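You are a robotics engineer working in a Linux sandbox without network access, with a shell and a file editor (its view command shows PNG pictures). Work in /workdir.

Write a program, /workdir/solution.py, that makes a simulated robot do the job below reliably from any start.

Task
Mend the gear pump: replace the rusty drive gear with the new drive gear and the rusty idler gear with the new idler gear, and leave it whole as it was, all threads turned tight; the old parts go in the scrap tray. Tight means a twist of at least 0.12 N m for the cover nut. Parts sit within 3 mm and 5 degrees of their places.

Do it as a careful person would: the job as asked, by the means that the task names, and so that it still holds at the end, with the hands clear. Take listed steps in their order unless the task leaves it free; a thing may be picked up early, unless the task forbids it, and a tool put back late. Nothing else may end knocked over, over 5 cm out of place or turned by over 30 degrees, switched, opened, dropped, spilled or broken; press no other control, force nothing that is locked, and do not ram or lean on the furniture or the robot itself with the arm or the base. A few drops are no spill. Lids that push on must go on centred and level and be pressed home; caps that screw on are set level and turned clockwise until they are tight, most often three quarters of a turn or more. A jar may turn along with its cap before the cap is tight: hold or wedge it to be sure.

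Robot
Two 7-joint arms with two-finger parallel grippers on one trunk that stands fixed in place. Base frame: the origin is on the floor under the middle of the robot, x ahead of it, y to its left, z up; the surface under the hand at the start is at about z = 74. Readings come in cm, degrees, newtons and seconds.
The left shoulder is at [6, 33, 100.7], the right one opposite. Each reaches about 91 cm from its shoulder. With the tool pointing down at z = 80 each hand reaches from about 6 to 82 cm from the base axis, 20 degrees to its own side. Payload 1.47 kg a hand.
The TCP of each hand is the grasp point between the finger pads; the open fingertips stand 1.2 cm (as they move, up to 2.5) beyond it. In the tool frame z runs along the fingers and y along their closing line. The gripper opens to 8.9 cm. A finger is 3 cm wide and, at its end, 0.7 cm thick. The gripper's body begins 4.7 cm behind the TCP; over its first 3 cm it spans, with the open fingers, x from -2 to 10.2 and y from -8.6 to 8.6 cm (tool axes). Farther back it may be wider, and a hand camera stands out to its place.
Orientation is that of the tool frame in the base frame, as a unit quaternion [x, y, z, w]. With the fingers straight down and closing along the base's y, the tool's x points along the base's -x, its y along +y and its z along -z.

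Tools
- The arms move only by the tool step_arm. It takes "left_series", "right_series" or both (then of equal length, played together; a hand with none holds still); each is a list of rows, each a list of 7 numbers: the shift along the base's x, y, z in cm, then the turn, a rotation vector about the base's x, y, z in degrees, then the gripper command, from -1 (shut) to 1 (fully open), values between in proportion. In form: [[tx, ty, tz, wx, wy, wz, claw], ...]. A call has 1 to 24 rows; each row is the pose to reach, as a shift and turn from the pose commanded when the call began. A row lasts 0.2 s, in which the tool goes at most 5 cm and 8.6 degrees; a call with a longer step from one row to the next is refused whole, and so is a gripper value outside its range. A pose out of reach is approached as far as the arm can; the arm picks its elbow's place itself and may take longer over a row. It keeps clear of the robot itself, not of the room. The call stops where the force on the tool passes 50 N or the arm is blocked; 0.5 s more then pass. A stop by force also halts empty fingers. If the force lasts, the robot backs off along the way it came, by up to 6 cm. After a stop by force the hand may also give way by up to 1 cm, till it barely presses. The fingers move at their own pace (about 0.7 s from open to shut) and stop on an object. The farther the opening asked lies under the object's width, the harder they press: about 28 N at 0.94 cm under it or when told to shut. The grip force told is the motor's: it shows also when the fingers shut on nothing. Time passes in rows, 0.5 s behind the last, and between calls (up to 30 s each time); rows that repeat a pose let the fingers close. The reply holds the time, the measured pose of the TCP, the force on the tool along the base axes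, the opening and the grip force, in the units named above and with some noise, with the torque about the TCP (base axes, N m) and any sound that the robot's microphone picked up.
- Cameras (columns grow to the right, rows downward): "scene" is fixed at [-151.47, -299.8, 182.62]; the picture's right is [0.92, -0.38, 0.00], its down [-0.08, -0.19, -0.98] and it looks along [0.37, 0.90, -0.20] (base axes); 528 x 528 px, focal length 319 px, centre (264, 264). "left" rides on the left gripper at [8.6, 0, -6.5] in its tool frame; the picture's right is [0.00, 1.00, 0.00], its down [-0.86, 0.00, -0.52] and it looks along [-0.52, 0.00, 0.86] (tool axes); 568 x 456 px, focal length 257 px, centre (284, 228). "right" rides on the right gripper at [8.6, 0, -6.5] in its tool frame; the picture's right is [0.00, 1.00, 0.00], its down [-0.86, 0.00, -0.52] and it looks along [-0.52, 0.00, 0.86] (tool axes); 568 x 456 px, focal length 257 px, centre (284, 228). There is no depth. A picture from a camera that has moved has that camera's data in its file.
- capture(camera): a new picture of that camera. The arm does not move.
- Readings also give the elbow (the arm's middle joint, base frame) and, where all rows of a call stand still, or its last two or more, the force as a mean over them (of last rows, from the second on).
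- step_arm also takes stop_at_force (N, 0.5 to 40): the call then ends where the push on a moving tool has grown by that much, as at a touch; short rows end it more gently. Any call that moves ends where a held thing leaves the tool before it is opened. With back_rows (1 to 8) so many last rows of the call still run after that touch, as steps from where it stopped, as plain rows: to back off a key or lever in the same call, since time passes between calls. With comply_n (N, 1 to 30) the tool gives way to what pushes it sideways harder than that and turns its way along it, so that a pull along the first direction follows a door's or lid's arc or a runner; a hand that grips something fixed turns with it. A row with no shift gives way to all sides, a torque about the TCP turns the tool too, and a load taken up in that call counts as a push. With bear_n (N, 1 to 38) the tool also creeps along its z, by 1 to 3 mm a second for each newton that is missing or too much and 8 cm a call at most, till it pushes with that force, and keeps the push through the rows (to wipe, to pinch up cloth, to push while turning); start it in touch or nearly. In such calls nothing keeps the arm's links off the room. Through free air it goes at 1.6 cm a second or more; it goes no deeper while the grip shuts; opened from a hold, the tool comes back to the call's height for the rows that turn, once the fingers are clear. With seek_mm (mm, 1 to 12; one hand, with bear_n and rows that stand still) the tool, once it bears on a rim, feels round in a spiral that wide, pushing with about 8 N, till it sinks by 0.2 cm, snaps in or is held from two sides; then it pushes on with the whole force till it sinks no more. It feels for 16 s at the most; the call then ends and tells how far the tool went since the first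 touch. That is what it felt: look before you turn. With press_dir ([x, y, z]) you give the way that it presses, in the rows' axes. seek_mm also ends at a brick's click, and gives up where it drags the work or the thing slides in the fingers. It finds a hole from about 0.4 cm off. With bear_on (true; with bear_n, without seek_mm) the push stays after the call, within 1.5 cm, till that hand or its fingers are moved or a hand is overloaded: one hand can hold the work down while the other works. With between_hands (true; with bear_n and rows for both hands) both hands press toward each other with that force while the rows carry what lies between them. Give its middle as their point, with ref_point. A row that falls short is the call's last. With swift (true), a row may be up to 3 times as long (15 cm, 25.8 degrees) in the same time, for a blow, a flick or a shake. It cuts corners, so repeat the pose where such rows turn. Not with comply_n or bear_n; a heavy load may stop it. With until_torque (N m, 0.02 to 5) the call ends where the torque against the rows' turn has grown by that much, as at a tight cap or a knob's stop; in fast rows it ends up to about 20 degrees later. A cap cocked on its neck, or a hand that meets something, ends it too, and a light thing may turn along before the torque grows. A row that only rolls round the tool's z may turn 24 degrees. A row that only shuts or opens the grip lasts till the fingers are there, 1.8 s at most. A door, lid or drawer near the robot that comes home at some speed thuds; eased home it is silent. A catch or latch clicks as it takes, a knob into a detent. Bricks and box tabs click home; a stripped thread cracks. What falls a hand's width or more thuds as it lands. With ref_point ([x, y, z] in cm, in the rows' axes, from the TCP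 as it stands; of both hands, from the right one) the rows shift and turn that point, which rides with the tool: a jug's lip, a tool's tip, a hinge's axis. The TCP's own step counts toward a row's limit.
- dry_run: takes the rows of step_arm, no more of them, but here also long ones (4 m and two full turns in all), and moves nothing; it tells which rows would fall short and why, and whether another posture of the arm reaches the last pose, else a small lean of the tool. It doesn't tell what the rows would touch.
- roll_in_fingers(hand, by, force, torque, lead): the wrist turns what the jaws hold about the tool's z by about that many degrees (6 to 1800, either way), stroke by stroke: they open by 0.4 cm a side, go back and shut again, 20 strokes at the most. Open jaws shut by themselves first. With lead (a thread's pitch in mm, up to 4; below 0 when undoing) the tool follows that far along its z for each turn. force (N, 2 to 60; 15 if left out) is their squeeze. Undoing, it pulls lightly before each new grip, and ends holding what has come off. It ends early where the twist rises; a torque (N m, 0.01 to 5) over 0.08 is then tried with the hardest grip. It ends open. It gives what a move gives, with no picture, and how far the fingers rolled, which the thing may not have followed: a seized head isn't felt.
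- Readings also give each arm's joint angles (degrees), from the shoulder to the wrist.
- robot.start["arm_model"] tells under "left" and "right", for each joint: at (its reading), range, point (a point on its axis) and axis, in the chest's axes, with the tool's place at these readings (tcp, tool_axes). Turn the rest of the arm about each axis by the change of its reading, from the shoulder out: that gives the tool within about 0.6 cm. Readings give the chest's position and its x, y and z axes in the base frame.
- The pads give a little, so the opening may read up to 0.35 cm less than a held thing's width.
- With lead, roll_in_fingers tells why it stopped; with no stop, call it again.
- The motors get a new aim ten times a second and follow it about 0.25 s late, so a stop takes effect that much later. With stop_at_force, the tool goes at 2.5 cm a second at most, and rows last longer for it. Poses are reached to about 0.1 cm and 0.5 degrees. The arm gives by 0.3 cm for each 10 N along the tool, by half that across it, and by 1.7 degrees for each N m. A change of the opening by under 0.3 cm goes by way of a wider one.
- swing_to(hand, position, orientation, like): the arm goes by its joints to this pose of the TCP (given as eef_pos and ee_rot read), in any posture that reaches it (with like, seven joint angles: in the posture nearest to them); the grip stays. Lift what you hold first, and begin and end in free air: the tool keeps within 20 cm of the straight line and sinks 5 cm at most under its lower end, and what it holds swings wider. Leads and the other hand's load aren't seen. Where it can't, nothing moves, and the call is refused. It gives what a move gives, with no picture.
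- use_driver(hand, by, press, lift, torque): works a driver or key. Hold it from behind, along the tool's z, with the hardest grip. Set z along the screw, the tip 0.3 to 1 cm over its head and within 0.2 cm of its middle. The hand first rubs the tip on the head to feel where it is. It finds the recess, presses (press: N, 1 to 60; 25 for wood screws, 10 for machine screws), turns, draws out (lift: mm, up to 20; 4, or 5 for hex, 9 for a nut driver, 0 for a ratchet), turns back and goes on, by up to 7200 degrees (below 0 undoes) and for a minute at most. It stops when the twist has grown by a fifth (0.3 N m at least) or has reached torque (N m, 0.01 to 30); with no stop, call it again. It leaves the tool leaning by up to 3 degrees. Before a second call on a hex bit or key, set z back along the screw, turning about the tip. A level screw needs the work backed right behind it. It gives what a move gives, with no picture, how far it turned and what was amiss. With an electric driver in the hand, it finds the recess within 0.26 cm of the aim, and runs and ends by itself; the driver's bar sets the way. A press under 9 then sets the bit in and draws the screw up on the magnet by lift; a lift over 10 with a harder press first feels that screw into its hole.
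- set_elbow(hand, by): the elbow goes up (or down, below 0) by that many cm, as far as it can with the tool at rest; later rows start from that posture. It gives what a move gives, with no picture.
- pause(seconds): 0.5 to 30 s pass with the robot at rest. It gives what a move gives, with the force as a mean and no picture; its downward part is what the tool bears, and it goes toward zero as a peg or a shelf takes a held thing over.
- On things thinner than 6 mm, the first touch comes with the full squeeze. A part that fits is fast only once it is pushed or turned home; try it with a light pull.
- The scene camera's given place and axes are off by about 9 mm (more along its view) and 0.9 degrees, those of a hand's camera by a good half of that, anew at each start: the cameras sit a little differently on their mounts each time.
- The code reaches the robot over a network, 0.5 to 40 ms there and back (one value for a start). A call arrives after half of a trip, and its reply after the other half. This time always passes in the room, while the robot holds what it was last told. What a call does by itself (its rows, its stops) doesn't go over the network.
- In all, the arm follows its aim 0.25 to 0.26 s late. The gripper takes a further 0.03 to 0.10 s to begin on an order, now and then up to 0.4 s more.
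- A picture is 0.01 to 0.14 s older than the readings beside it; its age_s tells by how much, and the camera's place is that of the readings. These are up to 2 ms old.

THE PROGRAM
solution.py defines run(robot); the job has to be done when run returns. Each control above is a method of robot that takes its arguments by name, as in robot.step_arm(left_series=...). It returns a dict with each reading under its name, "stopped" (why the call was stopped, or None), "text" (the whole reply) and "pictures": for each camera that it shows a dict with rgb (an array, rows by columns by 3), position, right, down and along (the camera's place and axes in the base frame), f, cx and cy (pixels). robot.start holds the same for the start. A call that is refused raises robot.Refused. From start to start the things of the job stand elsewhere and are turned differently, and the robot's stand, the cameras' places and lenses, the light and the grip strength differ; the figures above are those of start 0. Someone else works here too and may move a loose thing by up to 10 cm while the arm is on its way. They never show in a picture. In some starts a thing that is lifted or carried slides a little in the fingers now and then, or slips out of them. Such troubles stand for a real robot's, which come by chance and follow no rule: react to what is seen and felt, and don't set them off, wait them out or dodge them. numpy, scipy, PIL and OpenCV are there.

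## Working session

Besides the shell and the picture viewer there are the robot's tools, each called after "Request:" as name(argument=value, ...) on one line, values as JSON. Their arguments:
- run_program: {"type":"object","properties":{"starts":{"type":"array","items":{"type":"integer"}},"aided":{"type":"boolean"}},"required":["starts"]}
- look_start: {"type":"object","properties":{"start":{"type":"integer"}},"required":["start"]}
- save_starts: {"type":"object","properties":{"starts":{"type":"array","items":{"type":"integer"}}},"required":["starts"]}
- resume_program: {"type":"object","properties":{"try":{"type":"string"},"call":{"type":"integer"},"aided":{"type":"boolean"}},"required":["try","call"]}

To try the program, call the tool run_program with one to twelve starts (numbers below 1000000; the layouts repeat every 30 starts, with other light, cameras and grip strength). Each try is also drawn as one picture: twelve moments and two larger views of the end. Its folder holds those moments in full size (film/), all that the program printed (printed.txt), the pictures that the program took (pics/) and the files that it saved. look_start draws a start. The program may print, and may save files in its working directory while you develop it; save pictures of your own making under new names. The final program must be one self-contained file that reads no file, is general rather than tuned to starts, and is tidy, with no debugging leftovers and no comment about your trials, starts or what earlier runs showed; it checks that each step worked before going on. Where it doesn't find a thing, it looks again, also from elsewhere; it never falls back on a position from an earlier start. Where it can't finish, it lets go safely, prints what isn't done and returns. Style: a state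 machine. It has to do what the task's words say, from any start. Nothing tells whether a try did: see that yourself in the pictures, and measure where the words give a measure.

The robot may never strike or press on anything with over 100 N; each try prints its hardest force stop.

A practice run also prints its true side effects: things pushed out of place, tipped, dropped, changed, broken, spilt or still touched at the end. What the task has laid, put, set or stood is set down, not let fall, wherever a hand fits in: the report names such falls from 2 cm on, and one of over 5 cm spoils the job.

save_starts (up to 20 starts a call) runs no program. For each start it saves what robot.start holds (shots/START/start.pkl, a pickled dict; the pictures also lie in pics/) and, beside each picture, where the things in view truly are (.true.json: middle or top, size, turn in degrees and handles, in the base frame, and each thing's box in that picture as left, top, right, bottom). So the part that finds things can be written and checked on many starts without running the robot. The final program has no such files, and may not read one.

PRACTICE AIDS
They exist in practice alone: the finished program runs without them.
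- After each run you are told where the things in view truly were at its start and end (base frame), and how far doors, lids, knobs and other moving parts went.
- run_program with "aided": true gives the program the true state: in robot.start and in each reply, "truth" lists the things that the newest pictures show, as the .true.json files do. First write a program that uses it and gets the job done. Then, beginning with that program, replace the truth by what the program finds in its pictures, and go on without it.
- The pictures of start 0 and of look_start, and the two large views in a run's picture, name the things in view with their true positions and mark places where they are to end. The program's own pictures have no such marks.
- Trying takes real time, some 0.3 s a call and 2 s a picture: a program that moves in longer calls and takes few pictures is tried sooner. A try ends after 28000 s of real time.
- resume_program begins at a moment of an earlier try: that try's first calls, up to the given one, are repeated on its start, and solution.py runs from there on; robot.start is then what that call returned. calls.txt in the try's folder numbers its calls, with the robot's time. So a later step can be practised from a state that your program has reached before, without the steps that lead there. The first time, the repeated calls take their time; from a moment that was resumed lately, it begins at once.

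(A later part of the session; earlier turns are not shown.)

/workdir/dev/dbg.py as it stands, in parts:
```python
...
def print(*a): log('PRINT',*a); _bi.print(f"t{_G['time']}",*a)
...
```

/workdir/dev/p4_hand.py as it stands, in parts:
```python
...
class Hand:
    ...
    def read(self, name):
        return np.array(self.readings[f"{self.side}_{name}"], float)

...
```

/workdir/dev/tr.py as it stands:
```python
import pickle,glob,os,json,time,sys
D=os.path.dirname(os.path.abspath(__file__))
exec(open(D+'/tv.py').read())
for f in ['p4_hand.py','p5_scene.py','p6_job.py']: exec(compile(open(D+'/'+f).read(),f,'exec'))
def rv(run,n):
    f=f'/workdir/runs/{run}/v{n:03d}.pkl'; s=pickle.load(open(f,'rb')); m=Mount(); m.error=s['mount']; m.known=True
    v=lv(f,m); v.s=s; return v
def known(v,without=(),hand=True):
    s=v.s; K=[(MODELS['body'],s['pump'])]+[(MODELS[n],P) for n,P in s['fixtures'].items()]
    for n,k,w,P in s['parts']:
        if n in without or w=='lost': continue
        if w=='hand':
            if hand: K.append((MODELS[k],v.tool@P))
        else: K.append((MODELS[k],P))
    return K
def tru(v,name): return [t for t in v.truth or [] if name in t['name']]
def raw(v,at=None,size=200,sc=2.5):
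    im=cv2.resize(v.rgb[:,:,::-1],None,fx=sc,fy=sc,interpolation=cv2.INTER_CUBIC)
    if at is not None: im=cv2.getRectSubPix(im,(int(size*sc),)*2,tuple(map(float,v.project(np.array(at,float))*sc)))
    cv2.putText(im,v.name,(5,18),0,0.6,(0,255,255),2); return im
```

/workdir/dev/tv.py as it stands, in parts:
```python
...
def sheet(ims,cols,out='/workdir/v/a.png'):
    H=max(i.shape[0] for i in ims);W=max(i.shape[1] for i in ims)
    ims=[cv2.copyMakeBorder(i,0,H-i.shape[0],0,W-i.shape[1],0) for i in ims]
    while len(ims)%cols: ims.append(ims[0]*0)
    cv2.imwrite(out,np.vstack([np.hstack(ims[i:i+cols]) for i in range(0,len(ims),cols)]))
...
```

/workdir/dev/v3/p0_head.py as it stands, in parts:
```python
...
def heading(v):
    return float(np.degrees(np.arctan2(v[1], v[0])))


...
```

```bash
cd /workdir/dev; sed -n 1,330p p6_job.py
```

```text
# -------------------------------------------------------- the state machine

TIGHT = 0.12
FIRST_TOUCH = {"drive": 2.9, "idler": 2.9, "plate": 4.6, "cover": 3.8, "nut": 1.4}
THREAD_START = 0.95


class Repair:
    """Each state is a method that does one step, checks it and returns the next state."""
    SEEN = 0.35
    PATIENCE = 8

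    def __init__(self, robot):
        self.robot, self.scene = robot, Scene()
        readings = dict(robot.start)
        self.hands = self.left, self.right = [Hand(robot, side, readings) for side in ("left", "right")]
        self.views = [View(readings["pictures"][hand.side], hand.mount, hand.opening) for hand in self.hands]
        self.jobs, self.skipped, self.setbacks = None, [], 0
        self.dice = np.random.default_rng(0)

    def run(self, state):
        while state:
            try:
                state = state()
            except Exception as trouble:
                print(f"In {state.__name__}: {trouble}")
                self.setbacks += 1
                state = self.recover if self.setbacks <= self.PATIENCE else self.finish

    @property
    def part(self):
        return self.jobs[0][0]

    @property
    def goal(self):
        return self.jobs[0][1]

    @property
    def holder(self):
        return next((hand for hand in self.hands if hand.part), None)

    def other(self, hand):
        return self.right if hand is self.left else self.left

    # -- getting about

    def go(self, hand, goal, then=()):
        """Travel to a pose by the lowest clear way; returns whether there is one."""
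        scene, shape = self.scene, hand.shape(FULL_OPENING)
        needed = scene.gaps(shape, [hand.aim, goal]).clip(None, 1.8) - 0.2
        near = flat_distance(hand.aim[:3, 3], goal[:3, 3]) < 3 and np.linalg.norm(rotvec(goal @ inv(hand.aim))) < 10
        routes = [[]] if near else []
        for extra, pull in ((0, 0), (0, 6), (4, 0), (2, 12), (9, 3), (7, 12), (16, 16)):
            tops = [lifted(p, scene.rise_to_cruise(shape, p)) for p in (hand.aim, goal)]
            overs = [shifted(p, Z * extra + pull * unit((hand.shoulder - p[:3, 3]) * (1, 1, 0))) for p in tops]
            routes.append([tops[0], *overs, tops[1]])
        for route in routes:
            stations = [hand.aim, *route, goal]
            stations = [b for a, b in zip(stations, stations[1:]) if not np.allclose(a, b)] or [goal]
            poses = hand.path(hand.aim, *stations)
            if (scene.gaps(shape, poses) >= needed).all() and hand.can_follow(poses + hand.path(goal, *then)):
                hand.asked = hand.asked if hand.part else FULL_OPENING
                hand.move(*stations)
                hand.raise_elbow()
                return True
        return False

    def approach(self, options):
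        """Take the cheapest of some (cost, hand, hover pose, final pose, note) that can be reached.

        After repeated setbacks the choice is shuffled. The hand ends at the hover pose; returns it and the note.
        """
        shuffle = 0.7 * max(0, self.setbacks - 1)
        options = sorted((o for o in options if np.isfinite(o[0])), key=lambda o: o[0] + shuffle * self.dice.random())
        for fresh in (False, True):
            for hand in dict.fromkeys(o[1] for o in options):
                self.park(self.other(hand))
                if fresh:
                    self.park(hand, afresh=True)
                for _, _, hover, final, note in [o for o in options if o[1] is hand][:8]:
                    if self.go(hand, hover, then=[final]):
                        return hand, note
        raise Trouble("no hand has a clear way there")

    def park(self, hand, afresh=False):
        """Take a hand out of the other's way, and sort out its posture if that has gone askew."""
        goal = hand.posed(np.array([42.0, 48.0 * hand.sign, self.scene.level + 31]), 0)
        high = hand.aim[2, 3] > goal[2, 3]
        if not hand.parked and not (afresh and high) and not self.go(hand, goal):
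            hand.move(lifted(hand.aim, max(0.0, goal[2, 3] - hand.aim[2, 3])))
            afresh = True
        if afresh or abs(hand.read("joint angles")[2]) > 45:
            hand.untangle(goal)
        hand.parked = True

    def withdraw(self, hand):
        """Go straight up, away from whatever the fingers have been at. A load that is stuck stays behind."""
        rise = min(7.0, self.scene.rise_to_cruise(hand.shape(hand.asked), hand.aim))
        top = lifted(hand.aim, rise)
        if rise > 0.1 and hand.part and hand.feel(top, 15, pace=0.5):
            hand.release("lost")
        if rise > 0.1 and not hand.part:
            hand.move(top)

    def nearest_hand(self, spot):
        return min(self.hands, key=lambda h: flat_distance(spot, h.shoulder) - 12 * (h is self.left) + 5 * h.parked)

    # -- looking

    def peer(self, hand, target, distance, count):
        """Pictures of a point from different sides."""
        views, shape = [], hand.shape(FULL_OPENING)
        tools = [backed(hand.posed(target, twist, leaning(target - hand.shoulder, lean)), distance + farther)
                 for twist in range(-135, 136, 30) for lean in (0, 15, 30) for farther in (0, 6)]
        costs = [self.scene.crowding(shape, [tool]) + np.linalg.norm(tool[:3, 3] - target) / 2 for tool in tools]
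        for _ in range(count):
            sides = [view.camera[:3, 3] - target for view in views]
            apart = [min([40] + [angle_between((t @ CAMERA)[:3, 3] - target, side) for side in sides]) for t in tools]
            self.approach([(cost + hand.strain(t) - a / 5, hand, t, t, None) for cost, t, a in zip(costs, tools, apart)])
            views.append(hand.look())
        return views

    def overview(self, hand, x, y, twist=-140):
        """A picture from high over a point of the bench; the usual twist looks away from the robot."""
        tools = [hand.posed(np.array([x - back, y, self.scene.level + 28]), twist * hand.sign) for back in (0, 5, 10)]
        self.approach([(20 * k, hand, tool, tool, None) for k, tool in enumerate(tools)])
        return hand.look()

    def sweep(self):
        """Pictures of the whole bench, from places that differ from one try to the next."""
        shift = 3.0 * (self.setbacks % 3)
        return [self.overview(hand, x + shift, y * hand.sign, twist)
                for hand in self.hands for x, y, twist in ((42, 25, -140), (42, 0, -140), (46, 12, 0))]

    def confirm(self, part, place, score):
        if score < part.least_agreement:
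            part.where = "lost"
            raise Trouble(f"the {part.name} is not where it was")
        part.pose = place

    def sight(self, hand, part):
        """Check in a new picture that a loose part is where it is thought to be, and note just how it lies."""
        views, others = [hand.look()], self.scene.things(without=part)
        starts = [part.pose] + search(part.model, views, part.spins(part.pose), 1.2, 0.1, 1.5, others)[:2]
        self.confirm(part, *best_fit(part.model, views, starts, LEVEL, others))

    def fit_on_seat(self, views, part, near):
        starts = [lifted(place, height) for height in (0, -0.4, 0.4) for place in part.spins(near)]
        return best_fit(part.model, views, starts, SEATED, self.scene.things(without=part))

    def sight_fitted(self, hand, part):
        """Check in a new picture that a part is in line with its seat; returns how high over it."""
        self.confirm(part, *self.fit_on_seat([hand.look()], part, part.pose))
        height = max(0.0, part.pose[2, 3] - part.seat[2, 3])
        part.pose = pose(part.seat[:3, 3] + Z * height, rot(Z * heading(part.pose[:3, 0])))
        return height

    def load_has_slid(self, hand):
        """Check in a new picture whether the held part has slid down or tilted between the pads."""
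        view, part = hand.look(), hand.part
        pinch, closing = pose(apply(part.pose, hand.grip.pinch)), view.tool[:3, 1]
        level = unit(np.cross(closing, Z))
        pitched = [view.tool @ pinch @ pose(turn=rot(Y * a)) @ inv(pinch) @ part.pose for a in range(-28, 29, 7)]
        rough = search(part.model, [view], pitched, 1.5, 0.12, 1.5, plane=(np.cross(closing, level), 0.1 * level))
        spin = 0.5 + 6 * np.abs(part.pose[:3, 2]) * part.is_gear
        starts = [part.pose] + [inv(view.tool) @ p for p in rough[:3]]
        place, score = best_fit(part.model, [view], starts, (0.1, 0.05, 0.1, spin[0], 3.0, spin[2]), held=True)
        ends = [Z * z for z in (part.model.corners[:, 2].min(), 0)] if part.is_gear else part.model.corners
        slid = score >= self.SEEN and np.linalg.norm(apply(place, ends) - apply(part.pose, ends), axis=1).max() > 0.33
        if slid:
            part.pose = place
        return slid

    def tray_has_moved(self, hand):
        """Check in the hand's last picture where the tray stands; if that is in doubt, look with a free hand."""
        scene, model, old = self.scene, MODELS["tray"], self.scene.fixtures["tray"]
        tray, score = fit(model, [hand.view], old, LEVEL, (4, 3, 2, 2))
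        elsewhere, rival = home_in(model, [hand.view], [spun(old, a) for a in range(-27, 28, 9)], 12)
        if score < self.SEEN or rival > score + 0.05 and flat_distance(elsewhere[:3, 3], tray[:3, 3]) > 0.7:
            views = self.peer(self.other(hand) if hand.part else hand, old[:3, 3], 22, 2)
            tray, score = find_fixture("tray", views, old[:3, 3], 16)
            if score < 0.25:
                raise Trouble("the scrap tray is not to be seen")
            tray = spun(tray, 180 * (tray[:3, 0] @ old[:3, 0] < 0))
        for part in scene.parts:
            if part.where == "tray":
                part.pose = tray @ inv(old) @ part.pose
        scene.fixtures["tray"] = tray
        return np.abs(apply(tray, model.corners) - apply(old, model.corners)).max() > 0.8

    def candidates(self, views, part, spot, radius):
        """The (kind, pose, agreement) of what looks most like the part on each surface near a spot."""
        scene, others = self.scene, self.scene.things()
        for height in scene.floors(spot, radius) if self.jobs else [0.0]:
            if part.is_gear:
                yield find_gear(views, spot + Z * height, radius, others)
            elif part.kind == "nut":
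                yield part.kind, *find_nut(views, spot + Z * height, radius, others)
            elif height == 0:
                yield part.kind, *find_flat(part.model, views, spot, radius + 8, others)
        if self.jobs and scene.over_pump(spot, radius):
            for height in (0, 0.7, 1.4) if part.kind == "nut" else (0,):
                yield part.kind, *self.fit_on_seat(views, part, lifted(part.seat, height))
            if part.kind != "nut":
                yield part.kind, *find_cocked(part.model, views, [spun(part.seat, a) for a in (-10, 0, 10)], others)

    def examine(self, spot, radius, wanted):
        """Look closely round a spot on the bench; returns whether one of the wanted parts is there."""
        scene = self.scene
        height = 7 if self.jobs and scene.over_pump(spot) else 4
        views = self.peer(self.nearest_hand(spot), spot + Z * height, 9 + radius, 3)
        self.views += views
        for kind, place, score in sorted(self.candidates(views, wanted[0], spot, radius), key=lambda c: -c[2]):
            part = next((p for p in wanted if p.kind == kind), None)
            if part and self.is_part(views, part, place, score):
                if part.kind == "cover":
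                    place = spun(place, 180 * (not seal_is_at_drive_end(views, place)))
                elif part.kind == "plate":
                    place = spun(place, 180 * (place[:3, 0] @ part.pose[:3, 0] < 0))
                part.pose = place
                part.where = scene.whereabouts(part)
                return True
        return False

    def is_part(self, views, part, place, score):
        """Whether what shows at this pose is the part, and not its twin or chance edges on the pump."""
        scene = self.scene
        taken = any((np.abs((place - p.pose)[:3, 3]) < (0.7, 0.7, 0.4)).all() for p in scene.placed())
        least = 0.45 if scene.over_pump(place[:3, 3]) else part.least_agreement
        if taken or score < least - 0.03 * min(part.missed, 2) or not (part.is_flat or scene.could_rest(part, place)):
            return False
        return not (part.is_gear and self.jobs) or looks_rusty(views, place) == part.is_rusty

    def clues(self, part):
        """Spots where a lost part may be, with radii; each is worked out only when those before have failed."""
        scene = self.scene
        last = np.r_[part.pose[:2, 3], scene.level]

        def suspects(views):
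            if part.is_flat:
                spots = [spot_flat(part.model, views, last, 35, scene.things())[:3, 3]]
            else:
                spots = strangers(views, scene.things(), scene.level, scene.inland)[:6]
            return [(spot, 2.5) for spot in sorted(spots, key=lambda s: flat_distance(s, last)) if self.within_reach(spot)]

        yield last, 4.0
        yield from suspects(self.views[-3:])[:3]
        yield from sorted(((p[:3, 3], 8.0) for p in (scene.pump, scene.fixtures["tray"])),
                          key=lambda clue: flat_distance(clue[0], last))
        yield from suspects(self.sweep())

    def within_reach(self, spot):
        return min(flat_distance(spot, hand.shoulder) for hand in self.hands) < 78

    # -- states: finding things

    def find_pump(self):
        scene = self.scene
        found = [f for view in self.views for f in find_pump(view, scene.level)]
        for hand in self.hands:
            self.park(hand, afresh=True)
        if max([0] + [score for _, score in found]) < 0.62 or self.setbacks:
            self.views = self.sweep()
            found = [f for view in self.views for f in find_pump(view, scene.level)]
        if not found:
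            raise Trouble("the pump is not to be seen")
        scene.set_pump(max(found, key=lambda f: f[1])[0])
        return self.calibrate

    def calibrate(self):
        """Work out how each camera sits, and where exactly the pump stands."""
        scene = self.scene
        for hand in (self.right, self.left):
            x, y, _ = middle = scene.pump[:3, 3]
            wide = self.overview(hand, x - 6, y + 16 * hand.sign)
            views = self.peer(hand, middle + Z * 7, 12, 4) + [wide]
            pump, score = calibrate(views, scene.pump)
            if score < 0.5:
                raise Trouble(f"the {hand.side} camera's pictures don't agree with the pump")
            hand.mount.known = True
            scene.set_pump(pump)
            self.views = [wide] + self.views + views[:-1]
        return self.survey

    def survey(self):
        """Find the tray, the rack, the leaflet, the free bench and the new gears."""
        scene = self.scene
        if self.setbacks:
            self.views = self.sweep() + self.views[:4]
        for name, offset in (("tray", -5 * Y), ("rack", -5 * Y), ("leaflet", 22 * X)):
            scene.fixtures[name], score = find_fixture(name, self.views[:6 if self.setbacks else 4],
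                                                       scene.pump[:3, 3] + offset, 36)
            if name == "tray" and score < 0.25:
                raise Trouble("the scrap tray is not to be seen")
        scene.bare = bare_bench(self.views, scene.level)
        scene.inland = inland(scene.bare)
        spots = [s for s in strangers(self.views, scene.things(), scene.level, scene.inland) if self.within_reach(s)][:6]
        for spot in sorted(spots[:2], key=lambda s: self.nearest_hand(s).parked) + spots[2:]:
            wanted = [gear for gear in scene.new if gear.where == "lost"]
            if wanted and all(flat_distance(spot, g.pose[:3, 3]) > 4 for g in scene.new if g not in wanted):
                self.examine(spot, 2.5, wanted)
        for gear in scene.new:
            gear.missed += gear.where == "lost"
        if any(gear.where == "lost" for gear in scene.new):
            raise Trouble("a new gear is not to be seen")
        for name in ("tray", "rack"):
            scene.fixtures[name], _ = fit(MODELS[name], self.views, scene.fixtures[name], LEVEL, (3, 2, 2))
        self.jobs = ([(part, "bench") for part in (*scene.nuts, scene.cover, scene.plate)]
                     + [(gear, "tray") for gear in scene.rusty]
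                     + [(part, "pump") for part in (*scene.new, scene.plate, scene.cover, *scene.nuts)])
        self.setbacks = 0
        return self.choose

    def hunt(self):
        """Find a part that has been moved or dropped: first round its last place, then all over the bench."""
        part, self.views = self.part, []
        if any(self.examine(spot, radius, [part]) for spot, radius in self.clues(part)):
            return self.choose
        part.missed += 1
        if self.goal == "tray" and part.missed > 1:
            self.skipped.append(self.jobs.pop(0))
            return self.choose
        raise Trouble(f"the {part.name} is not to be seen")

    # -- states: the work

    def choose(self):
        """Decide the next step from where the part in question is, and where it has to go."""
        while self.jobs and self.part.where == self.goal:
```

```bash
cd /workdir/dev; sed -n 330,620p p6_job.py
```

```text
        while self.jobs and self.part.where == self.goal:
            self.jobs.pop(0)
            self.setbacks = 0
        if not self.jobs:
            return self.finish
        part, hand = self.part, self.holder
        if part.where == "lost":
            return self.hunt
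        if part.kind == "nut" and part.where in ("pump", "stud"):
            return self.tighten if self.goal == "pump" else self.unscrew
        if not hand:
            return self.pick_up
        hand.deliveries += 1
        if self.goal == "tray" and hand.deliveries <= 3:
            return self.scrap
        if self.goal == "pump" and hand.deliveries <= 2 and hand.grip.mounts and hand.serves(part.seat):
            return self.mount
        return self.set_aside

    def reach_for(self, part, hands, bias):
        """Bring the best hand over a part; returns the hand and its grip."""
        options = []
        for hand in hands:
            for grip in grips(part.kind):
                tool = part.pose @ grip.tool
                hover = lifted(tool, 5.5)
                cost = hand.strain(tool, hover) if tool[2, 2] < -0.4 else np.inf
                if np.isfinite(cost):
                    cost += self.scene.crowding(hand_points(grip.clear), [tool, lifted(tool, 2.5), hover])
                    options.append((cost + grip.cost + bias(hand, grip, tool), hand, hover, tool, grip))
        return self.approach(options)

    def close_in(self, hand, tool, opening):
        """Go down to a grip from over it, ready to stop at a touch."""
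        hand.asked = opening
        hand.move(lifted(tool, 4.5))
        if hand.feel(tool, 6, pace=0.45) and hand.tool[2, 3] > tool[2, 3] + 0.35:
            raise Trouble("the fingers met something on their way down")

    def tip_up(self, hand):
        """Raise a lying gear with its foot kept down, so that its weight doesn't turn it in the fingers."""
        gear = hand.part
        lying = hand.aim @ gear.pose
        angle, axis = angle_between(lying[:3, 2], Z) - 25, unit(np.cross(lying[:3, 2], Z))
        spot = np.r_[lying[:2, 3], apply(lying, gear.model.corners)[:, 2].min() + 0.1]
        tools = [resting(gear.model, rot(axis * angle * f) @ lying[:3, :3], spot) @ inv(gear.pose) for f in shares(angle / 5)]
        if angle > 10 and self.scene.gaps(hand_points(hand.grip.width), tools).min() > 0 and hand.can_follow(tools):
            hand.send(tools, stop_at_force=8)

    def pick_up(self):
        scene, part = self.scene, self.part

        def detour(hand, grip, _):
            regrip = self.goal == "pump" and not (grip.mounts and hand.serves(part.seat))
            return 7 * regrip + 2.5 * (hand is self.right)

        for _ in range(3):
            planned = part.pose
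            hand, grip = self.reach_for(part, self.hands, detour)
            if part.where != "pump":
                self.sight(hand, part)
            if np.linalg.norm((part.pose - planned)[:3, 3]) < 0.5:
                break
        lift = 5.0 if scene.over_pump(part.pose[:3, 3]) else 1.0
        self.close_in(hand, part.pose @ grip.tool, grip.clear)
        hand.take(part, grip, part.pose)
        if part.is_gear and grip.mounts:
            self.tip_up(hand)
        if hand.feel(lifted(hand.aim, lift), 15, pace=0.5):
            raise Trouble(f"the {part.name} does not lift")
        return self.choose

    def carry_over(self, hand, places):
        """Bring the held part over the best of the (cost, pose) that places() offers; returns that pose."""
        scene = self.scene
        for _ in range(3):
            shape, body, options = hand.shape(None), hand_points(hand.grip.clear), []
            for cost, place in places():
                tool = place @ inv(hand.part.pose)
                hover = lifted(tool, scene.rise_to_cruise(shape, tool))
                cost += hand.strain(tool, hover)
                if np.isfinite(cost):
                    cost += scene.crowding(body, [lifted(tool, h) for h in (0.1, 3, 6)] + [hover])
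                    options.append((cost, hand, hover, tool, place))
            _, place = self.approach(options)
            if not self.load_has_slid(hand):
                break
        return place

    def put_down(self, hand, place, where):
        """Lower the held part from right over a place until it rests there, and let go."""
        part = hand.part
        tool = place @ inv(part.pose)
        touched = hand.feel(lifted(tool, 1.5), 5, pace=0.5) or hand.feel(lifted(tool, -2.5), 3, pace=0.25)
        off = abs(hand.tool[2, 3] - tool[2, 3])
        if not touched or off > 0.8 + 1.4 * (hand.deliveries - 1):
            self.scene.bare[np.linalg.norm(bench_grid(place[2, 3]) - place[:3, 3], axis=2) < 5] = 0
            raise Trouble(f"the {part.name} did not come to rest where it should")
        hand.release(where if off < 0.8 else "lost")
        part.pose = lifted(part.pose, place[2, 3] - part.pose[2, 3])
        self.withdraw(hand)

    def set_aside(self):
        """Set the held part down on bare bench within the left hand's reach, as upright as the grip allows."""
        scene, hand, part = self.scene, self.holder, self.part
        tilts = {0: 0.0, 90: 6.0} if part.is_gear else {0: 0.0, 26: 3.0} if part.kind == "nut" else {0: 0.0}

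        def next_grip(place):
            tools = sorted((place @ g.tool for g in grips(part.kind) if g.mounts), key=lambda tool: tool[2, 2])[:2]
            return min(9, *(self.left.strain(t) + scene.crowding(hand_points(2.9), [t]) for t in tools))

        def places():
            for tilt, penalty in tilts.items():
                for turn in part.turns(tilt):
                    for cost, place in scene.free_places(part, turn, (hand.shoulder, self.left.shoulder)):
                        yield cost + penalty + (next_grip(place) if tilt == 90 else 0), place

        place = self.carry_over(hand, places)
        self.put_down(hand, place, "lost" if place[2, 2] < 0.99 else "bench" if self.goal == "bench" else "loose")
        if self.goal != "bench":
            self.setbacks += 1
        return self.choose if self.setbacks <= self.PATIENCE else self.finish

    def scrap(self):
        """Lay the held gear down in the tray."""
        scene, hand, gear = self.scene, self.holder, self.part

        def places():
            return [(cost + max(0, 66 - tilt) / 8, place) for tilt in (48, 58, 66, 90)
                    for turn in gear.turns(tilt) for cost, place in scene.tray_places(gear, turn)]

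        place = self.carry_over(hand, places)
        if self.tray_has_moved(hand) or hand.parked:
            place = self.carry_over(hand, places)
        self.put_down(hand, place, "tray")
        hand.look()
        if self.tray_has_moved(hand):
            gear.where = "lost"
        return self.choose

    def lower_home(self, hand, tool):
        """Lower the held part until the tool is at this pose, feeling for the way in; returns whether it got there."""
        part = hand.part
        home = THREAD_START + 0.25 if part.kind == "nut" else 0.4
        if hand.feel(lifted(tool, FIRST_TOUCH[part.kind] + 0.8), 5, pace=0.5):
            return False
        for _ in range(5):
            height = hand.tool[2, 3] - tool[2, 3]
            if height > home and not hand.feel(lifted(hand.aim, home - 1.2 - height), 4):
                return False
            if hand.tool[2, 3] - tool[2, 3] > home:
                hand.seek(6 if part.is_flat else 8)
            elif part.kind != "nut" or hand.feel(lifted(hand.aim, 0.9), 4, pace=0.15):
                return True
        return False

    def mount(self):
        """Fit the held part into or onto the pump."""
        scene, hand, part = self.scene, self.holder, self.part
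        seat = self.carry_over(hand, lambda: [(0.0, seat) for seat in scene.seats(part)])
        if not self.lower_home(hand, seat @ inv(part.pose)):
            raise Trouble(f"the {part.name} does not go home")
        if part.kind == "nut":
            hand.release("stud")
            part.pose = pose(seat[:3, 3] + Z * THREAD_START, rot(Z * heading(part.pose[:3, 0])))
            return self.choose
        hand.release("pump")
        part.pose = seat
        self.withdraw(hand)
        if self.sight_fitted(hand, part) > 0.35:
            part.where = "lost"
            raise Trouble(f"the {part.name} is not down on its seat")
        part.pose[2, 3] = seat[2, 3]
        return self.choose

    def grip_nut(self, way):
        """Shut the left hand's fingers on a nut on its stud, for turning it up (1) or down (-1)."""
        nut = self.part
        for hand in self.hands:
            self.withdraw(hand)

        def wound_back(hand, _, tool):
            return way * hand.twist_and_lean(tool)[0] / 20 if tool[2, 2] < -0.99 else np.inf

        hand, grip = self.reach_for(nut, [self.left], wound_back)
        self.sight_fitted(hand, nut)
        self.close_in(hand, nut.pose @ grip.tool, grip.clear)
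        self.regrip(hand, nut, grip, hand.twist_and_lean(hand.aim)[0])
        return hand, grip

    def stroke(self, hand, nut, to_twist, pace=ROW_ROLL, pull=0.0, **options):
        """Turn the gripped nut along its thread until the wrist has this twist; returns whether that was stopped."""
        start, angle = hand.aim, to_twist - hand.twist_and_lean(hand.aim)[0]
        rise = max(PITCH * angle / 360, nut.seat[2, 3] - nut.pose[2, 3])
        poses = [lifted(spun(start, -angle * f), rise * f) for f in shares(abs(angle) / pace)]
        poses += [lifted(poses[-1], pull)] * (3 if pull else 0)
        stopped = any(hand.send(poses[k:k + 24], **options) for k in range(0, len(poses), 24))
        turned = hand.twist_and_lean(hand.aim)[0] - to_twist + angle
        nut.pose = lifted(spun(nut.pose, turned), rise * turned / angle)
        return stopped

    def regrip(self, hand, nut, grip, twist):
        """Open, roll by whole faces of the nut to about this twist, and shut again."""
        rise = nut.pose[2, 3] + grip.tool[2, 3] - hand.aim[2, 3]
        angle = 60 * round((twist - hand.twist_and_lean(hand.aim)[0]) / 60)
        poses = [lifted(spun(hand.aim, -angle * f), rise * f) for f in (0, *shares(abs(angle) / ROW_ROLL))]
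        hand.send(poses + poses[-1:], [grip.clear] * len(poses) + [0.0])
        if abs(hand.opening - grip.width) > 0.35:
            nut.where = "lost"
            raise Trouble("the fingers missed the nut")

    def unscrew(self):
        nut = self.part
        hand, grip = self.grip_nut(1)
        nut.where = "stud"
        for _ in range(14):
            if self.stroke(hand, nut, TWIST_LIMIT, pull=0.25):
                raise Trouble("the nut does not turn")
            if hand.force[2] > -1.5:
                top = hand.aim
                if not hand.feel(lifted(top, 1.2), 5):
                    hand.take(nut, grip, hand.tool @ inv(grip.tool))
                    return self.choose
                hand.move(top)
            self.regrip(hand, nut, grip, -TWIST_LIMIT)
        raise Trouble("the nut does not come off")

    def tighten(self):
        """Run the nut down until it bites, then draw it up in small steps to twice the twist that is asked."""
        nut = self.part
        hand, grip = self.grip_nut(-1)
        for _ in range(14):
            slow = nut.pose[2, 3] - nut.seat[2, 3] < 0.2
            if self.stroke(hand, nut, -TWIST_LIMIT, 8 if slow else ROW_ROLL, until_torque=0.15):
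                break
            self.regrip(hand, nut, grip, TWIST_LIMIT)
        else:
            raise Trouble("the nut does not get tight")
        twists = [0.0]
        while np.mean(twists[-2:]) < 2 * TIGHT and len(twists) < 14:
            hand.send([spun(hand.aim, 2.5)])
            nut.pose = spun(nut.pose, -2.5)
            twists.append(hand.read("wrist_torque")[2])
        hand.set_fingers(grip.clear)
        self.withdraw(hand)
        if self.sight_fitted(hand, nut) > 0.25 or np.mean(twists[-2:]) < 2 * TIGHT:
            raise Trouble("the nut is not tight on the cover")
        nut.where = "pump"
        return self.choose

    # -- states: trouble and the end

    def recover(self):
        """Get the hands clear, then go on from what is known."""
        for hand in self.hands:
            if not hand.parked:
                if not hand.part and hand.asked < 1:
                    hand.set_fingers(3.2)
                self.withdraw(hand)
        if self.jobs is not None:
            return self.choose
        return self.survey if self.left.mount.known else self.find_pump

    def finish(self):
        """Leave nothing in the hands, take them clear of the work and tell how things stand."""
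        undone = self.skipped + (self.jobs or [])
        steps = [self.recover, lambda: self.holder and self.set_aside(), lambda: self.park(self.left),
                 lambda: self.park(self.right)]
        for step in steps:
            try:
                step()
            except Exception as trouble:
                print(f"In finish: {trouble}")
        if self.jobs is None:
            print("Not done: the things of the job were not all found, so the pump is as it was.")
        elif undone:
            print("Not done: " + "; ".join(f"{part.name} to the {goal}" for part, goal in undone) + ".")
        else:
            print("The pump is mended.")


def run(robot):
    repair = Repair(robot)
    repair.run(repair.find_pump)
```

```bash
cd /workdir/runs; ls; for d in 016* 017*; do grep -H -B3 "slipped" $d/log.txt | cut -c1-170 | grep -v LOOK; done | sed 's/log.txt//' | head -120
```

```text
008_start1
008_start18
008_start23
008_start27
008_start28
008_start37
008_start70
008_start8
009_start27
016_start10
016_start15
016_start18
016_start2
016_start22
016_start28
016_start5
016_start7
017_start0
017_start1
017_start10
017_start11
017_start18
017_start19
017_start2
017_start23
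017_start28
017_start3
017_start6
017_start9
018_start12
018_start13
018_start14
018_start16
018_start17
018_start18
018_start7
018_start9
016_start18/-[424 t 744.5 r1238]    step_ l n2 {'stop_at_force': 15} [58.68 31.24 77.45] F [-0.2, -0.6, 0.1] T [0.0, 0.0, 0.01] op 1.98 27.7 j [-44, 45, 26, 138, -
016_start18/-[424 t 744.5 r1238] STATE set_aside cover nut
016_start18/-[426 t 749.2 r1245]    step_ l n12  [34.73  8.96 90.2 ] F [-0.1, -0.7, -0.1] T [-0.02, -0.01, -0.03] op 0.0 21.4 j [32, -10, 28, 179, 30, -44, -1] sto
016_start18/:[426 t 749.2 r1245] PRINT In set_aside: the cover nut slipped out of the fingers
016_start7/-[318 t 565.3 r1043]    step_ l n1  [56.05 -1.62 90.37] F [0.09, 0.38, -3.54] T [0.01, -0.02, -0.05] op 5.54 23.7 j [175, -44, -123, 85, -37, 72, -34] 
016_start7/-[319 t 567.9 r1047]    step_ l n24 {'stop_at_force': 4} [56.12 -1.72 87.71] F [-0.4, -0.9, -4.4] T [-0.03, 0.02, 0.03] op 5.54 23.7 j [174, -47, -122, 
016_start7/-[320 t 571.9 r1054]    step_ l n2 {'bear_n': 6, 'seek_mm': 4, 'press_dir': [0, 0, -1]} [56.08 -1.8  85.47] F [-1.03, 0.41, -1.67] T [-0.05, -0.02, 0.03
016_start7/:[320 t 571.9 r1054] PRINT In mount: the wear plate slipped out of the fingers
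017_start0/-[331 t 616.7 r1396]    step_ l n2 {'stop_at_force': 15} [60.46 25.89 77.97] F [0.1, -0.4, -0.5] T [-0.01, -0.01, -0.01] op 1.7 27.6 j [6, 30, 2, 109, -
017_start0/-[331 t 616.7 r1396] STATE mount cover nut rss 402
017_start0/-[333 t 618.5 r1399]    step_ l n10  [57.61 17.37 90.48] F [-1.4, -3.0, -1.0] T [0.26, -0.09, 0.0] op 0.02 22.7 j [11, 17, 6, 106, -2, 57, 9] stopped in
017_start0/:[333 t 618.5 r1399] PRINT In mount: the cover nut slipped out of the fingers
017_start11/-[159 t 396.7 r1141]    step_ l n10 {'stop_at_force': 15} [56.06  3.51 88.03] F [-0.7, 0.4, -2.9] T [0.03, 0.01, 0.0] op 5.61 27.4 j [22, 26, 10, 97, -
017_start11/-[159 t 396.7 r1141] STATE set_aside wear plate rss 347
017_start11/-[161 t 399.5 r1145]    step_ l n7  [44.87 19.99 90.01] F [0.4, 0.4, -1.0] T [-0.1, 0.06, 0.0] op 0.0 21.8 j [13, -7, 5, 136, 1, 50, -48] stopped in ro
017_start11/:[161 t 399.5 r1145] PRINT In set_aside: the wear plate slipped out of the fingers
--
017_start11/-[317 t 662.7 r1536]    step_ l n2 {'stop_at_force': 15} [40.94  3.41 77.55] F [-0.1, 0.0, -1.5] T [-0.02, 0.03, 0.0] op 5.63 26.6 j [6, 20, 33, 130, -
017_start11/-[317 t 662.7 r1536] STATE mount pump cover rss 347
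017_start11/-[319 t 665.3 r1542]    step_ l n7  [55.63  3.65 89.82] F [0.3, -0.7, 0.0] T [-0.02, -0.02, 0.02] op 0.02 22.4 j [4, 28, 33, 96, -17, 62, -48] stopped 
017_start11/:[319 t 665.3 r1542] PRINT In mount: the pump cover slipped out of the fingers
017_start28/-[297 t 548.2 r1289]    step_ l n10 {'stop_at_force': 6} [58.65 31.49 77.36] F [0.4, -0.8, 0.4] T [0.0, -0.01, 0.02] op 2.88 0.0 j [13, 23, -7, 129, -1
017_start28/-[298 t 549.5 r1291]    step_ l n2  [58.62 31.49 77.36] F [-0.37, -0.09, -0.42] T [0.03, 0.03, 0.01] op 1.41 21.5 j [13, 23, -7, 129, -112, 25, 143] 
017_start28/-[300 t 552.8 r1296]    step_ l n13 {'stop_at_force': 8} [61.6  33.14 81.99] F [0.8, -0.2, -0.2] T [-0.03, -0.02, -0.03] op 0.49 2.1 j [-20, 42, 23, 83
017_start28/:[300 t 552.8 r1296] PRINT In pick_up: the new idler gear slipped out of the fingers
--
017_start28/-[336 t 595.7 r1356]    step_ l n2 {'stop_at_force': 15} [67.15 28.82 82.92] F [0.4, 0.2, -2.2] T [-0.04, -0.01, -0.03] op 1.42 21.5 j [-22, 35, 25, 98
017_start28/-[336 t 595.7 r1356] STATE mount new idler gear rss 379
017_start28/-[338 t 598.5 r1360]    step_ l n24  [58.29 15.93 99.36] F [0.0, -2.0, 0.6] T [0.3, -0.06, 0.1] op 0.0 18.0 j [-19, -1, 36, 122, 9, 36, 79] stopped in 
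017_start28/:[338 t 598.5 r1360] PRINT In mount: the new idler gear slipped out of the fingers
```

```bash
cd /workdir/runs; for s in 12 17 18 13; do echo "=== $s"; grep -E "INJECT|PRINT|EXAMINE|FIND_(NUT|GEAR|FLAT|COCKED)|STRANGERS|LOOK [0-9]|LOOKS_" 018_start$s/log.txt | awk '/INJECT/{f=1} f' | sed -e 's/aim-tool.*//' | awk '{ if ($0 ~ /LOOK [0-9]/) {split($0,a,"LOOK "); l=l" v"a[2]} else { if (l!="") {print "   " l; l=""}; print } }' | cut -c1-230 | tail -32; done
```

```text
=== 12
[127 t 264.2 r 421] INJECT cover nut row 3 of 11
[129 t 268.3 r 425] PRINT In set_aside: the cover nut slipped out of the fingers
    v20 left  v21 left  v22 left 
[142 t 278.2 r 440]   FIND_NUT [57.4   4.27 74.91] [69.2 69.4 69.4] 0.69 TRUE [56.0, 21.5, 74.7] y30.0 t0 | [72.2, 3.6, 74.7] y-114.0 t0 0.9s
[142 t 278.2 r 441]   FIND_NUT [59.51  8.27 75.91] [69.7 68.7 68.7] 0.29 TRUE [56.0, 21.5, 74.7] y30.0 t0 | [72.2, 3.6, 74.7] y-114.0 t0 0.7s
[142 t 278.2 r 442]   FIND_NUT [56.1   5.46 82.96] [-0.   0.  18.3] 0.29 TRUE [56.0, 21.5, 74.7] y30.0 t0 | [72.2, 3.6, 74.7] y-114.0 t0 1.3s
[142 t 278.2 r 445]   EXAMINE [57.12  5.91 74.06] 4.0 True [('cover nut', 'loose')]
[142 t 278.2 r 445] PRINT In pick_up: no hand has a clear way there
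[142 t 278.2 r 446] PRINT In pick_up: no hand has a clear way there
[142 t 278.2 r 446] PRINT In pick_up: no hand has a clear way there
[142 t 278.2 r 446] PRINT In pick_up: no hand has a clear way there
[142 t 278.2 r 446] PRINT In pick_up: no hand has a clear way there
[142 t 278.2 r 446] PRINT In pick_up: no hand has a clear way there
[142 t 278.2 r 446] PRINT In pick_up: no hand has a clear way there
[142 t 278.2 r 446] PRINT In pick_up: no hand has a clear way there
[144 t 288.4 r 452] PRINT Not done: cover nut to the bench; pump cover to the bench; wear plate to the bench; rusty drive gear to the tray; rusty idler gear to the tray; new drive gear to the pump; new idler gear to the pump; wear
=== 17
[107 t 187.4 r 277] INJECT cover nut row 3 of 8
[109 t 191.3 r 281] PRINT In set_aside: the cover nut slipped out of the fingers
    v19 left  v20 left  v21 left 
[122 t 203.1 r 296]   FIND_NUT [57.04  8.45 74.12] [ 0.   0.  28.3] 0.30 TRUE [68.7, 21.0, 74.8] y4.0 t90 | [61.0, -2.3, 83.7] y-90.0 t0 0.9s
[122 t 203.1 r 297]   FIND_NUT [60.87  9.04 75.97] [52.7 90.4 90.4] 0.47 TRUE [68.7, 21.0, 74.8] y4.0 t90 | [61.0, -2.3, 83.7] y-90.0 t0 0.7s
[122 t 203.1 r 298]   FIND_NUT [60.93  5.49 83.02] [ 0. -0. 34.] 0.24 TRUE [68.7, 21.0, 74.8] y4.0 t90 | [61.0, -2.3, 83.7] y-90.0 t0 1.3s
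[122 t 203.1 r 301]   EXAMINE [60.96  9.3  74.12] 4.0 True [('cover nut', 'loose')]
[122 t 203.1 r 301] PRINT In pick_up: no hand has a clear way there
[122 t 203.1 r 301] PRINT In pick_up: no hand has a clear way there
[122 t 203.1 r 301] PRINT In pick_up: no hand has a clear way there
[122 t 203.1 r 301] PRINT In pick_up: no hand has a clear way there
[122 t 203.1 r 301] PRINT In pick_up: no hand has a clear way there
[122 t 203.1 r 301] PRINT In pick_up: no hand has a clear way there
[122 t 203.1 r 301] PRINT In pick_up: no hand has a clear way there
[124 t 211.9 r 308] PRINT Not done: cover nut to the bench; cover nut to the bench; pump cover to the bench; wear plate to the bench; rusty drive gear to the tray; rusty idler gear to the tray; new drive gear to the pump; new idle
=== 18
[422 t 578.6 r 823]   FIND_NUT [54.43 14.36 75.93] [69.3 69.3 69.3] 0.36 TRUE [61.5, 9.7, 74.7] y-44.0 t180 | [51.0, 2.7, 83.7] y-90.0 t0 0.6s
[422 t 578.6 r 824]   FIND_NUT [51.03 10.31 82.98] [ 0.  -0.  27.1] 0.28 TRUE [61.5, 9.7, 74.7] y-44.0 t180 | [51.0, 2.7, 83.7] y-90.0 t0 1.0s
[422 t 578.6 r 827]   EXAMINE [50.97 14.29 74.08] 4.0 False [('cover nut', 'lost')]
[422 t 578.6 r 827]   STRANGERS [[57.5, -7.0]] 0.2s
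    v90 left  v91 left  v92 left 
[434 t 594.9 r 848]   FIND_NUT [55.27 -7.98 74.93] [69.5 69.  69. ] 0.26 TRUE [61.5, 9.7, 74.7] y-44.0 t180 | [51.0, 2.7, 83.7] y-90.0 t0 1.0s
[434 t 594.9 r 848]   EXAMINE [57.5  -7.   74.08] 2.5 False [('cover nut', 'lost')]
    v93 left  v94 left  v95 left 
[446 t 605.0 r 861]   FIND_NUT [43.32  7.53 74.08] [-0. -0. 25.] 0.07 TRUE [61.5, 9.7, 74.7] y-44.0 t180 | [51.0, 2.7, 83.7] y-90.0 t0 0.6s
[446 t 605.0 r 862]   FIND_NUT [43.11  7.39 75.93] [90.  -1.5 -1.5] 0.06 TRUE [61.5, 9.7, 74.7] y-44.0 t180 | [51.0, 2.7, 83.7] y-90.0 t0 0.5s
[446 t 605.0 r 865]   FIND_NUT [50.98  2.7  82.98] [-0.   0.   2.2] 0.67 TRUE [61.5, 9.7, 74.7] y-44.0 t180 | [51.0, 2.7, 83.7] y-90.0 t0 3.5s
[446 t 605.0 r 867]   EXAMINE [50.98  8.5  74.08] 8.0 False [('cover nut', 'lost')]
    v96 right  v97 right  v98 right 
[461 t 625.9 r 891]   FIND_NUT [ 44.51 -22.49  74.83] [69.6 68.8 68.8] 0.22 TRUE [61.5, 9.7, 74.7] y-44.0 t180 | [51.0, 2.7, 83.7] y-90.0 t0 4.2s
[461 t 625.9 r 896]   FIND_NUT [ 44.5  -22.84  75.23] [69.7 68.6 68.6] 0.24 TRUE [61.5, 9.7, 74.7] y-44.0 t180 | [51.0, 2.7, 83.7] y-90.0 t0 4.9s
[461 t 625.9 r 896]   EXAMINE [ 39.95 -17.44  73.98] 8.0 False [('cover nut', 'lost')]
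    v99 left  v100 left  v101 left  v102 right  v103 right  v104 right 
[490 t 664.7 r 938]   STRANGERS [[57.0, -7.0], [91.5, -6.5], [85.5, -9.5], [91.5, -11.5]] 0.3s
    v105 right  v106 right  v107 right 
[502 t 675.6 r 951]   FIND_NUT [58.27 -6.13 74.93] [90.  -0.1 -0.1] 0.27 TRUE [61.5, 9.7, 74.7] y-44.0 t180 | [51.0, 2.7, 83.7] y-90.0 t0 1.2s
[502 t 675.6 r 951]   EXAMINE [57.   -7.   74.08] 2.5 False [('cover nut', 'lost')]
[502 t 675.6 r 951] PRINT In hunt: the cover nut is not to be seen
    v108 left  v109 left  v110 left 
[517 t 692.3 r 971]   FIND_NUT [51.3  13.18 74.93] [57.4 85.2 85.2] 0.56 TRUE [61.5, 9.7, 74.7] y-44.0 t180 | [51.0, 2.7, 83.7] y-90.0 t0 0.8s
[517 t 692.3 r 972]   FIND_NUT [50.97 13.97 75.93] [57.3 85.4 85.4] 0.57 TRUE [61.5, 9.7, 74.7] y-44.0 t180 | [51.0, 2.7, 83.7] y-90.0 t0 0.9s
[517 t 692.3 r 973]   FIND_NUT [51.1  10.41 82.98] [-0.  -0.   9.2] 0.29 TRUE [61.5, 9.7, 74.7] y-44.0 t180 | [51.0, 2.7, 83.7] y-90.0 t0 1.1s
[517 t 692.3 r 976]   EXAMINE [50.97 14.29 74.08] 4.0 True [('cover nut', 'loose')]
[517 t 692.3 r 976] PRINT In pick_up: no hand has a clear way there
[517 t 692.3 r 976] PRINT In pick_up: no hand has a clear way there
[517 t 692.3 r 976] PRINT In pick_up: no hand has a clear way there
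[517 t 692.3 r 976] PRINT In pick_up: no hand has a clear way there
[519 t 700.1 r 984] PRINT Not done: cover nut to the bench; cover nut to the bench; pump cover to the bench; wear plate to the bench; rusty drive gear to the tray; rusty idler gear to the tray; new drive gear to the pump; new idle
=== 13
[843 t1271.2 r1882]   FIND_GEAR idler [27.26  3.26 76.31] axis [0.86 0.5  0.  ] 0.42 TRUE [26.8, 3.0, 76.1] y-60.0 t90 2.1s
[843 t1271.2 r1882]   LOOKS_RUSTY False 0.0s
[843 t1271.2 r1882]   EXAMINE [27.   3.  74.2] 2.5 True [('new idler gear', 'loose')]
    v160 left 
[854 t1288.4 r1905] INJECT new idler gear row 2 of 11
[856 t1292.0 r1909] PRINT In mount: the new idler gear slipped out of the fingers
    v161 left  v162 left  v163 left 
[869 t1301.7 r1927]   FIND_GEAR idler [25.03  0.05 76.37] axis [-0.68 -0.73  0.12] 0.29 TRUE [25.0, 0.0, 76.0] y-48.0 t65 3.4s
[869 t1301.7 r1927]   LOOKS_RUSTY False 0.0s
[869 t1301.7 r1927]   EXAMINE [27.39  3.37 74.2 ] 4.0 True [('new idler gear', 'loose')]
    v164 left 
[881 t1320.1 r1948] INJECT new idler gear row 7 of 17
[883 t1324.0 r1953] PRINT In mount: the new idler gear slipped out of the fingers
    v165 left  v166 left  v167 left 
[897 t1336.3 r1970]   FIND_GEAR idler [30.71  2.85 76.78] axis [ 0.96 -0.06  0.28] 0.11 TRUE [25.1, 19.1, 76.0] y-124.0 t65 2.9s
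[897 t1336.3 r1970]   EXAMINE [30.62  1.12 74.2 ] 4.0 False [('new idler gear', 'lost')]
[897 t1336.3 r1970]   STRANGERS [[24.5, 19.5]] 0.2s
    v168 left  v169 left  v170 left 
[910 t1349.6 r1988]   FIND_GEAR idler [24.78 19.46 76.49] axis [-0.66  0.63  0.42] 0.43 TRUE [25.1, 19.1, 76.0] y-124.0 t65 2.9s
[910 t1349.6 r1988]   LOOKS_RUSTY False 0.0s
[910 t1349.6 r1988]   EXAMINE [24.5 19.5 74.2] 2.5 True [('new idler gear', 'loose')]
    v171 right 
[935 t1372.7 r2031] PRINT In pick_up: the fingers shut to 0.0 cm on the new idler gear, not to 1.4
    v172 right  v173 right  v174 right  v175 right  v176 left 
[1014 t1450.2 r2158] INJECT wear plate row 10 of 11
[1016 t1454.9 r2165] PRINT In mount: the wear plate slipped out of the fingers
    v177 left  v178 left  v179 left 
[1029 t1464.7 r2180]   FIND_FLAT [32.79  0.26 74.11] [-0.  -0.  23.7] 0.70 TRUE [32.8, 0.2, 74.4] y-66.0 t0 2.4s
[1029 t1464.7 r2190]   FIND_COCKED [46.    3.53 80.1 ] [7.  5.6 0.5] 0.40 TRUE [32.8, 0.2, 74.4] y-66.0 t0 9.0s
[1029 t1464.7 r2190]   EXAMINE [41.26 10.15 74.2 ] 4.0 True [('wear plate', 'loose')]
    v180 left  v181 left  v182 left  v183 left  v184 left  v185 left  v186 left  v187 left  v188 left  v189 left  v190 left  v191 left  v192 left  v193 left 
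[1161 t1729.4 r2653] PRINT Not done: rusty idler gear to the tray.
```

```bash
mkdir -p /workdir/dev/v4 && cp /workdir/dev/p?_*.py /workdir/dev/v4/; cd /workdir/dev; cat > t60.py <<'E'
exec(open('/workdir/dev/tr.py').read())
ims=[]
for n in (87,88,89,93,94,95,100,101,104):
    v=rv('018_start18',n); im=raw(v,(61.5,9.7,74.7),110,3)
    ims.append(im)
sheet(ims,5)
print(v.s['fixtures']['leaflet'][:3,3], heading(v.s['fixtures']['leaflet'][:3,1]), [ (t['name'],t['centre'],t.get('size')) for t in v.truth])
E
python3 -c "__file__='/workdir/dev/t60.py'; exec(open(__file__).read())"
```

```text
Traceback (most recent call last):
  File "<string>", line 1, in <module>
    __file__='/workdir/dev/t60.py'; exec(open(__file__).read())
                                    ~~~~^^^^^^^^^^^^^^^^^^^^^^^
  File "<string>", line 7, in <module>
KeyError: 'centre'
```

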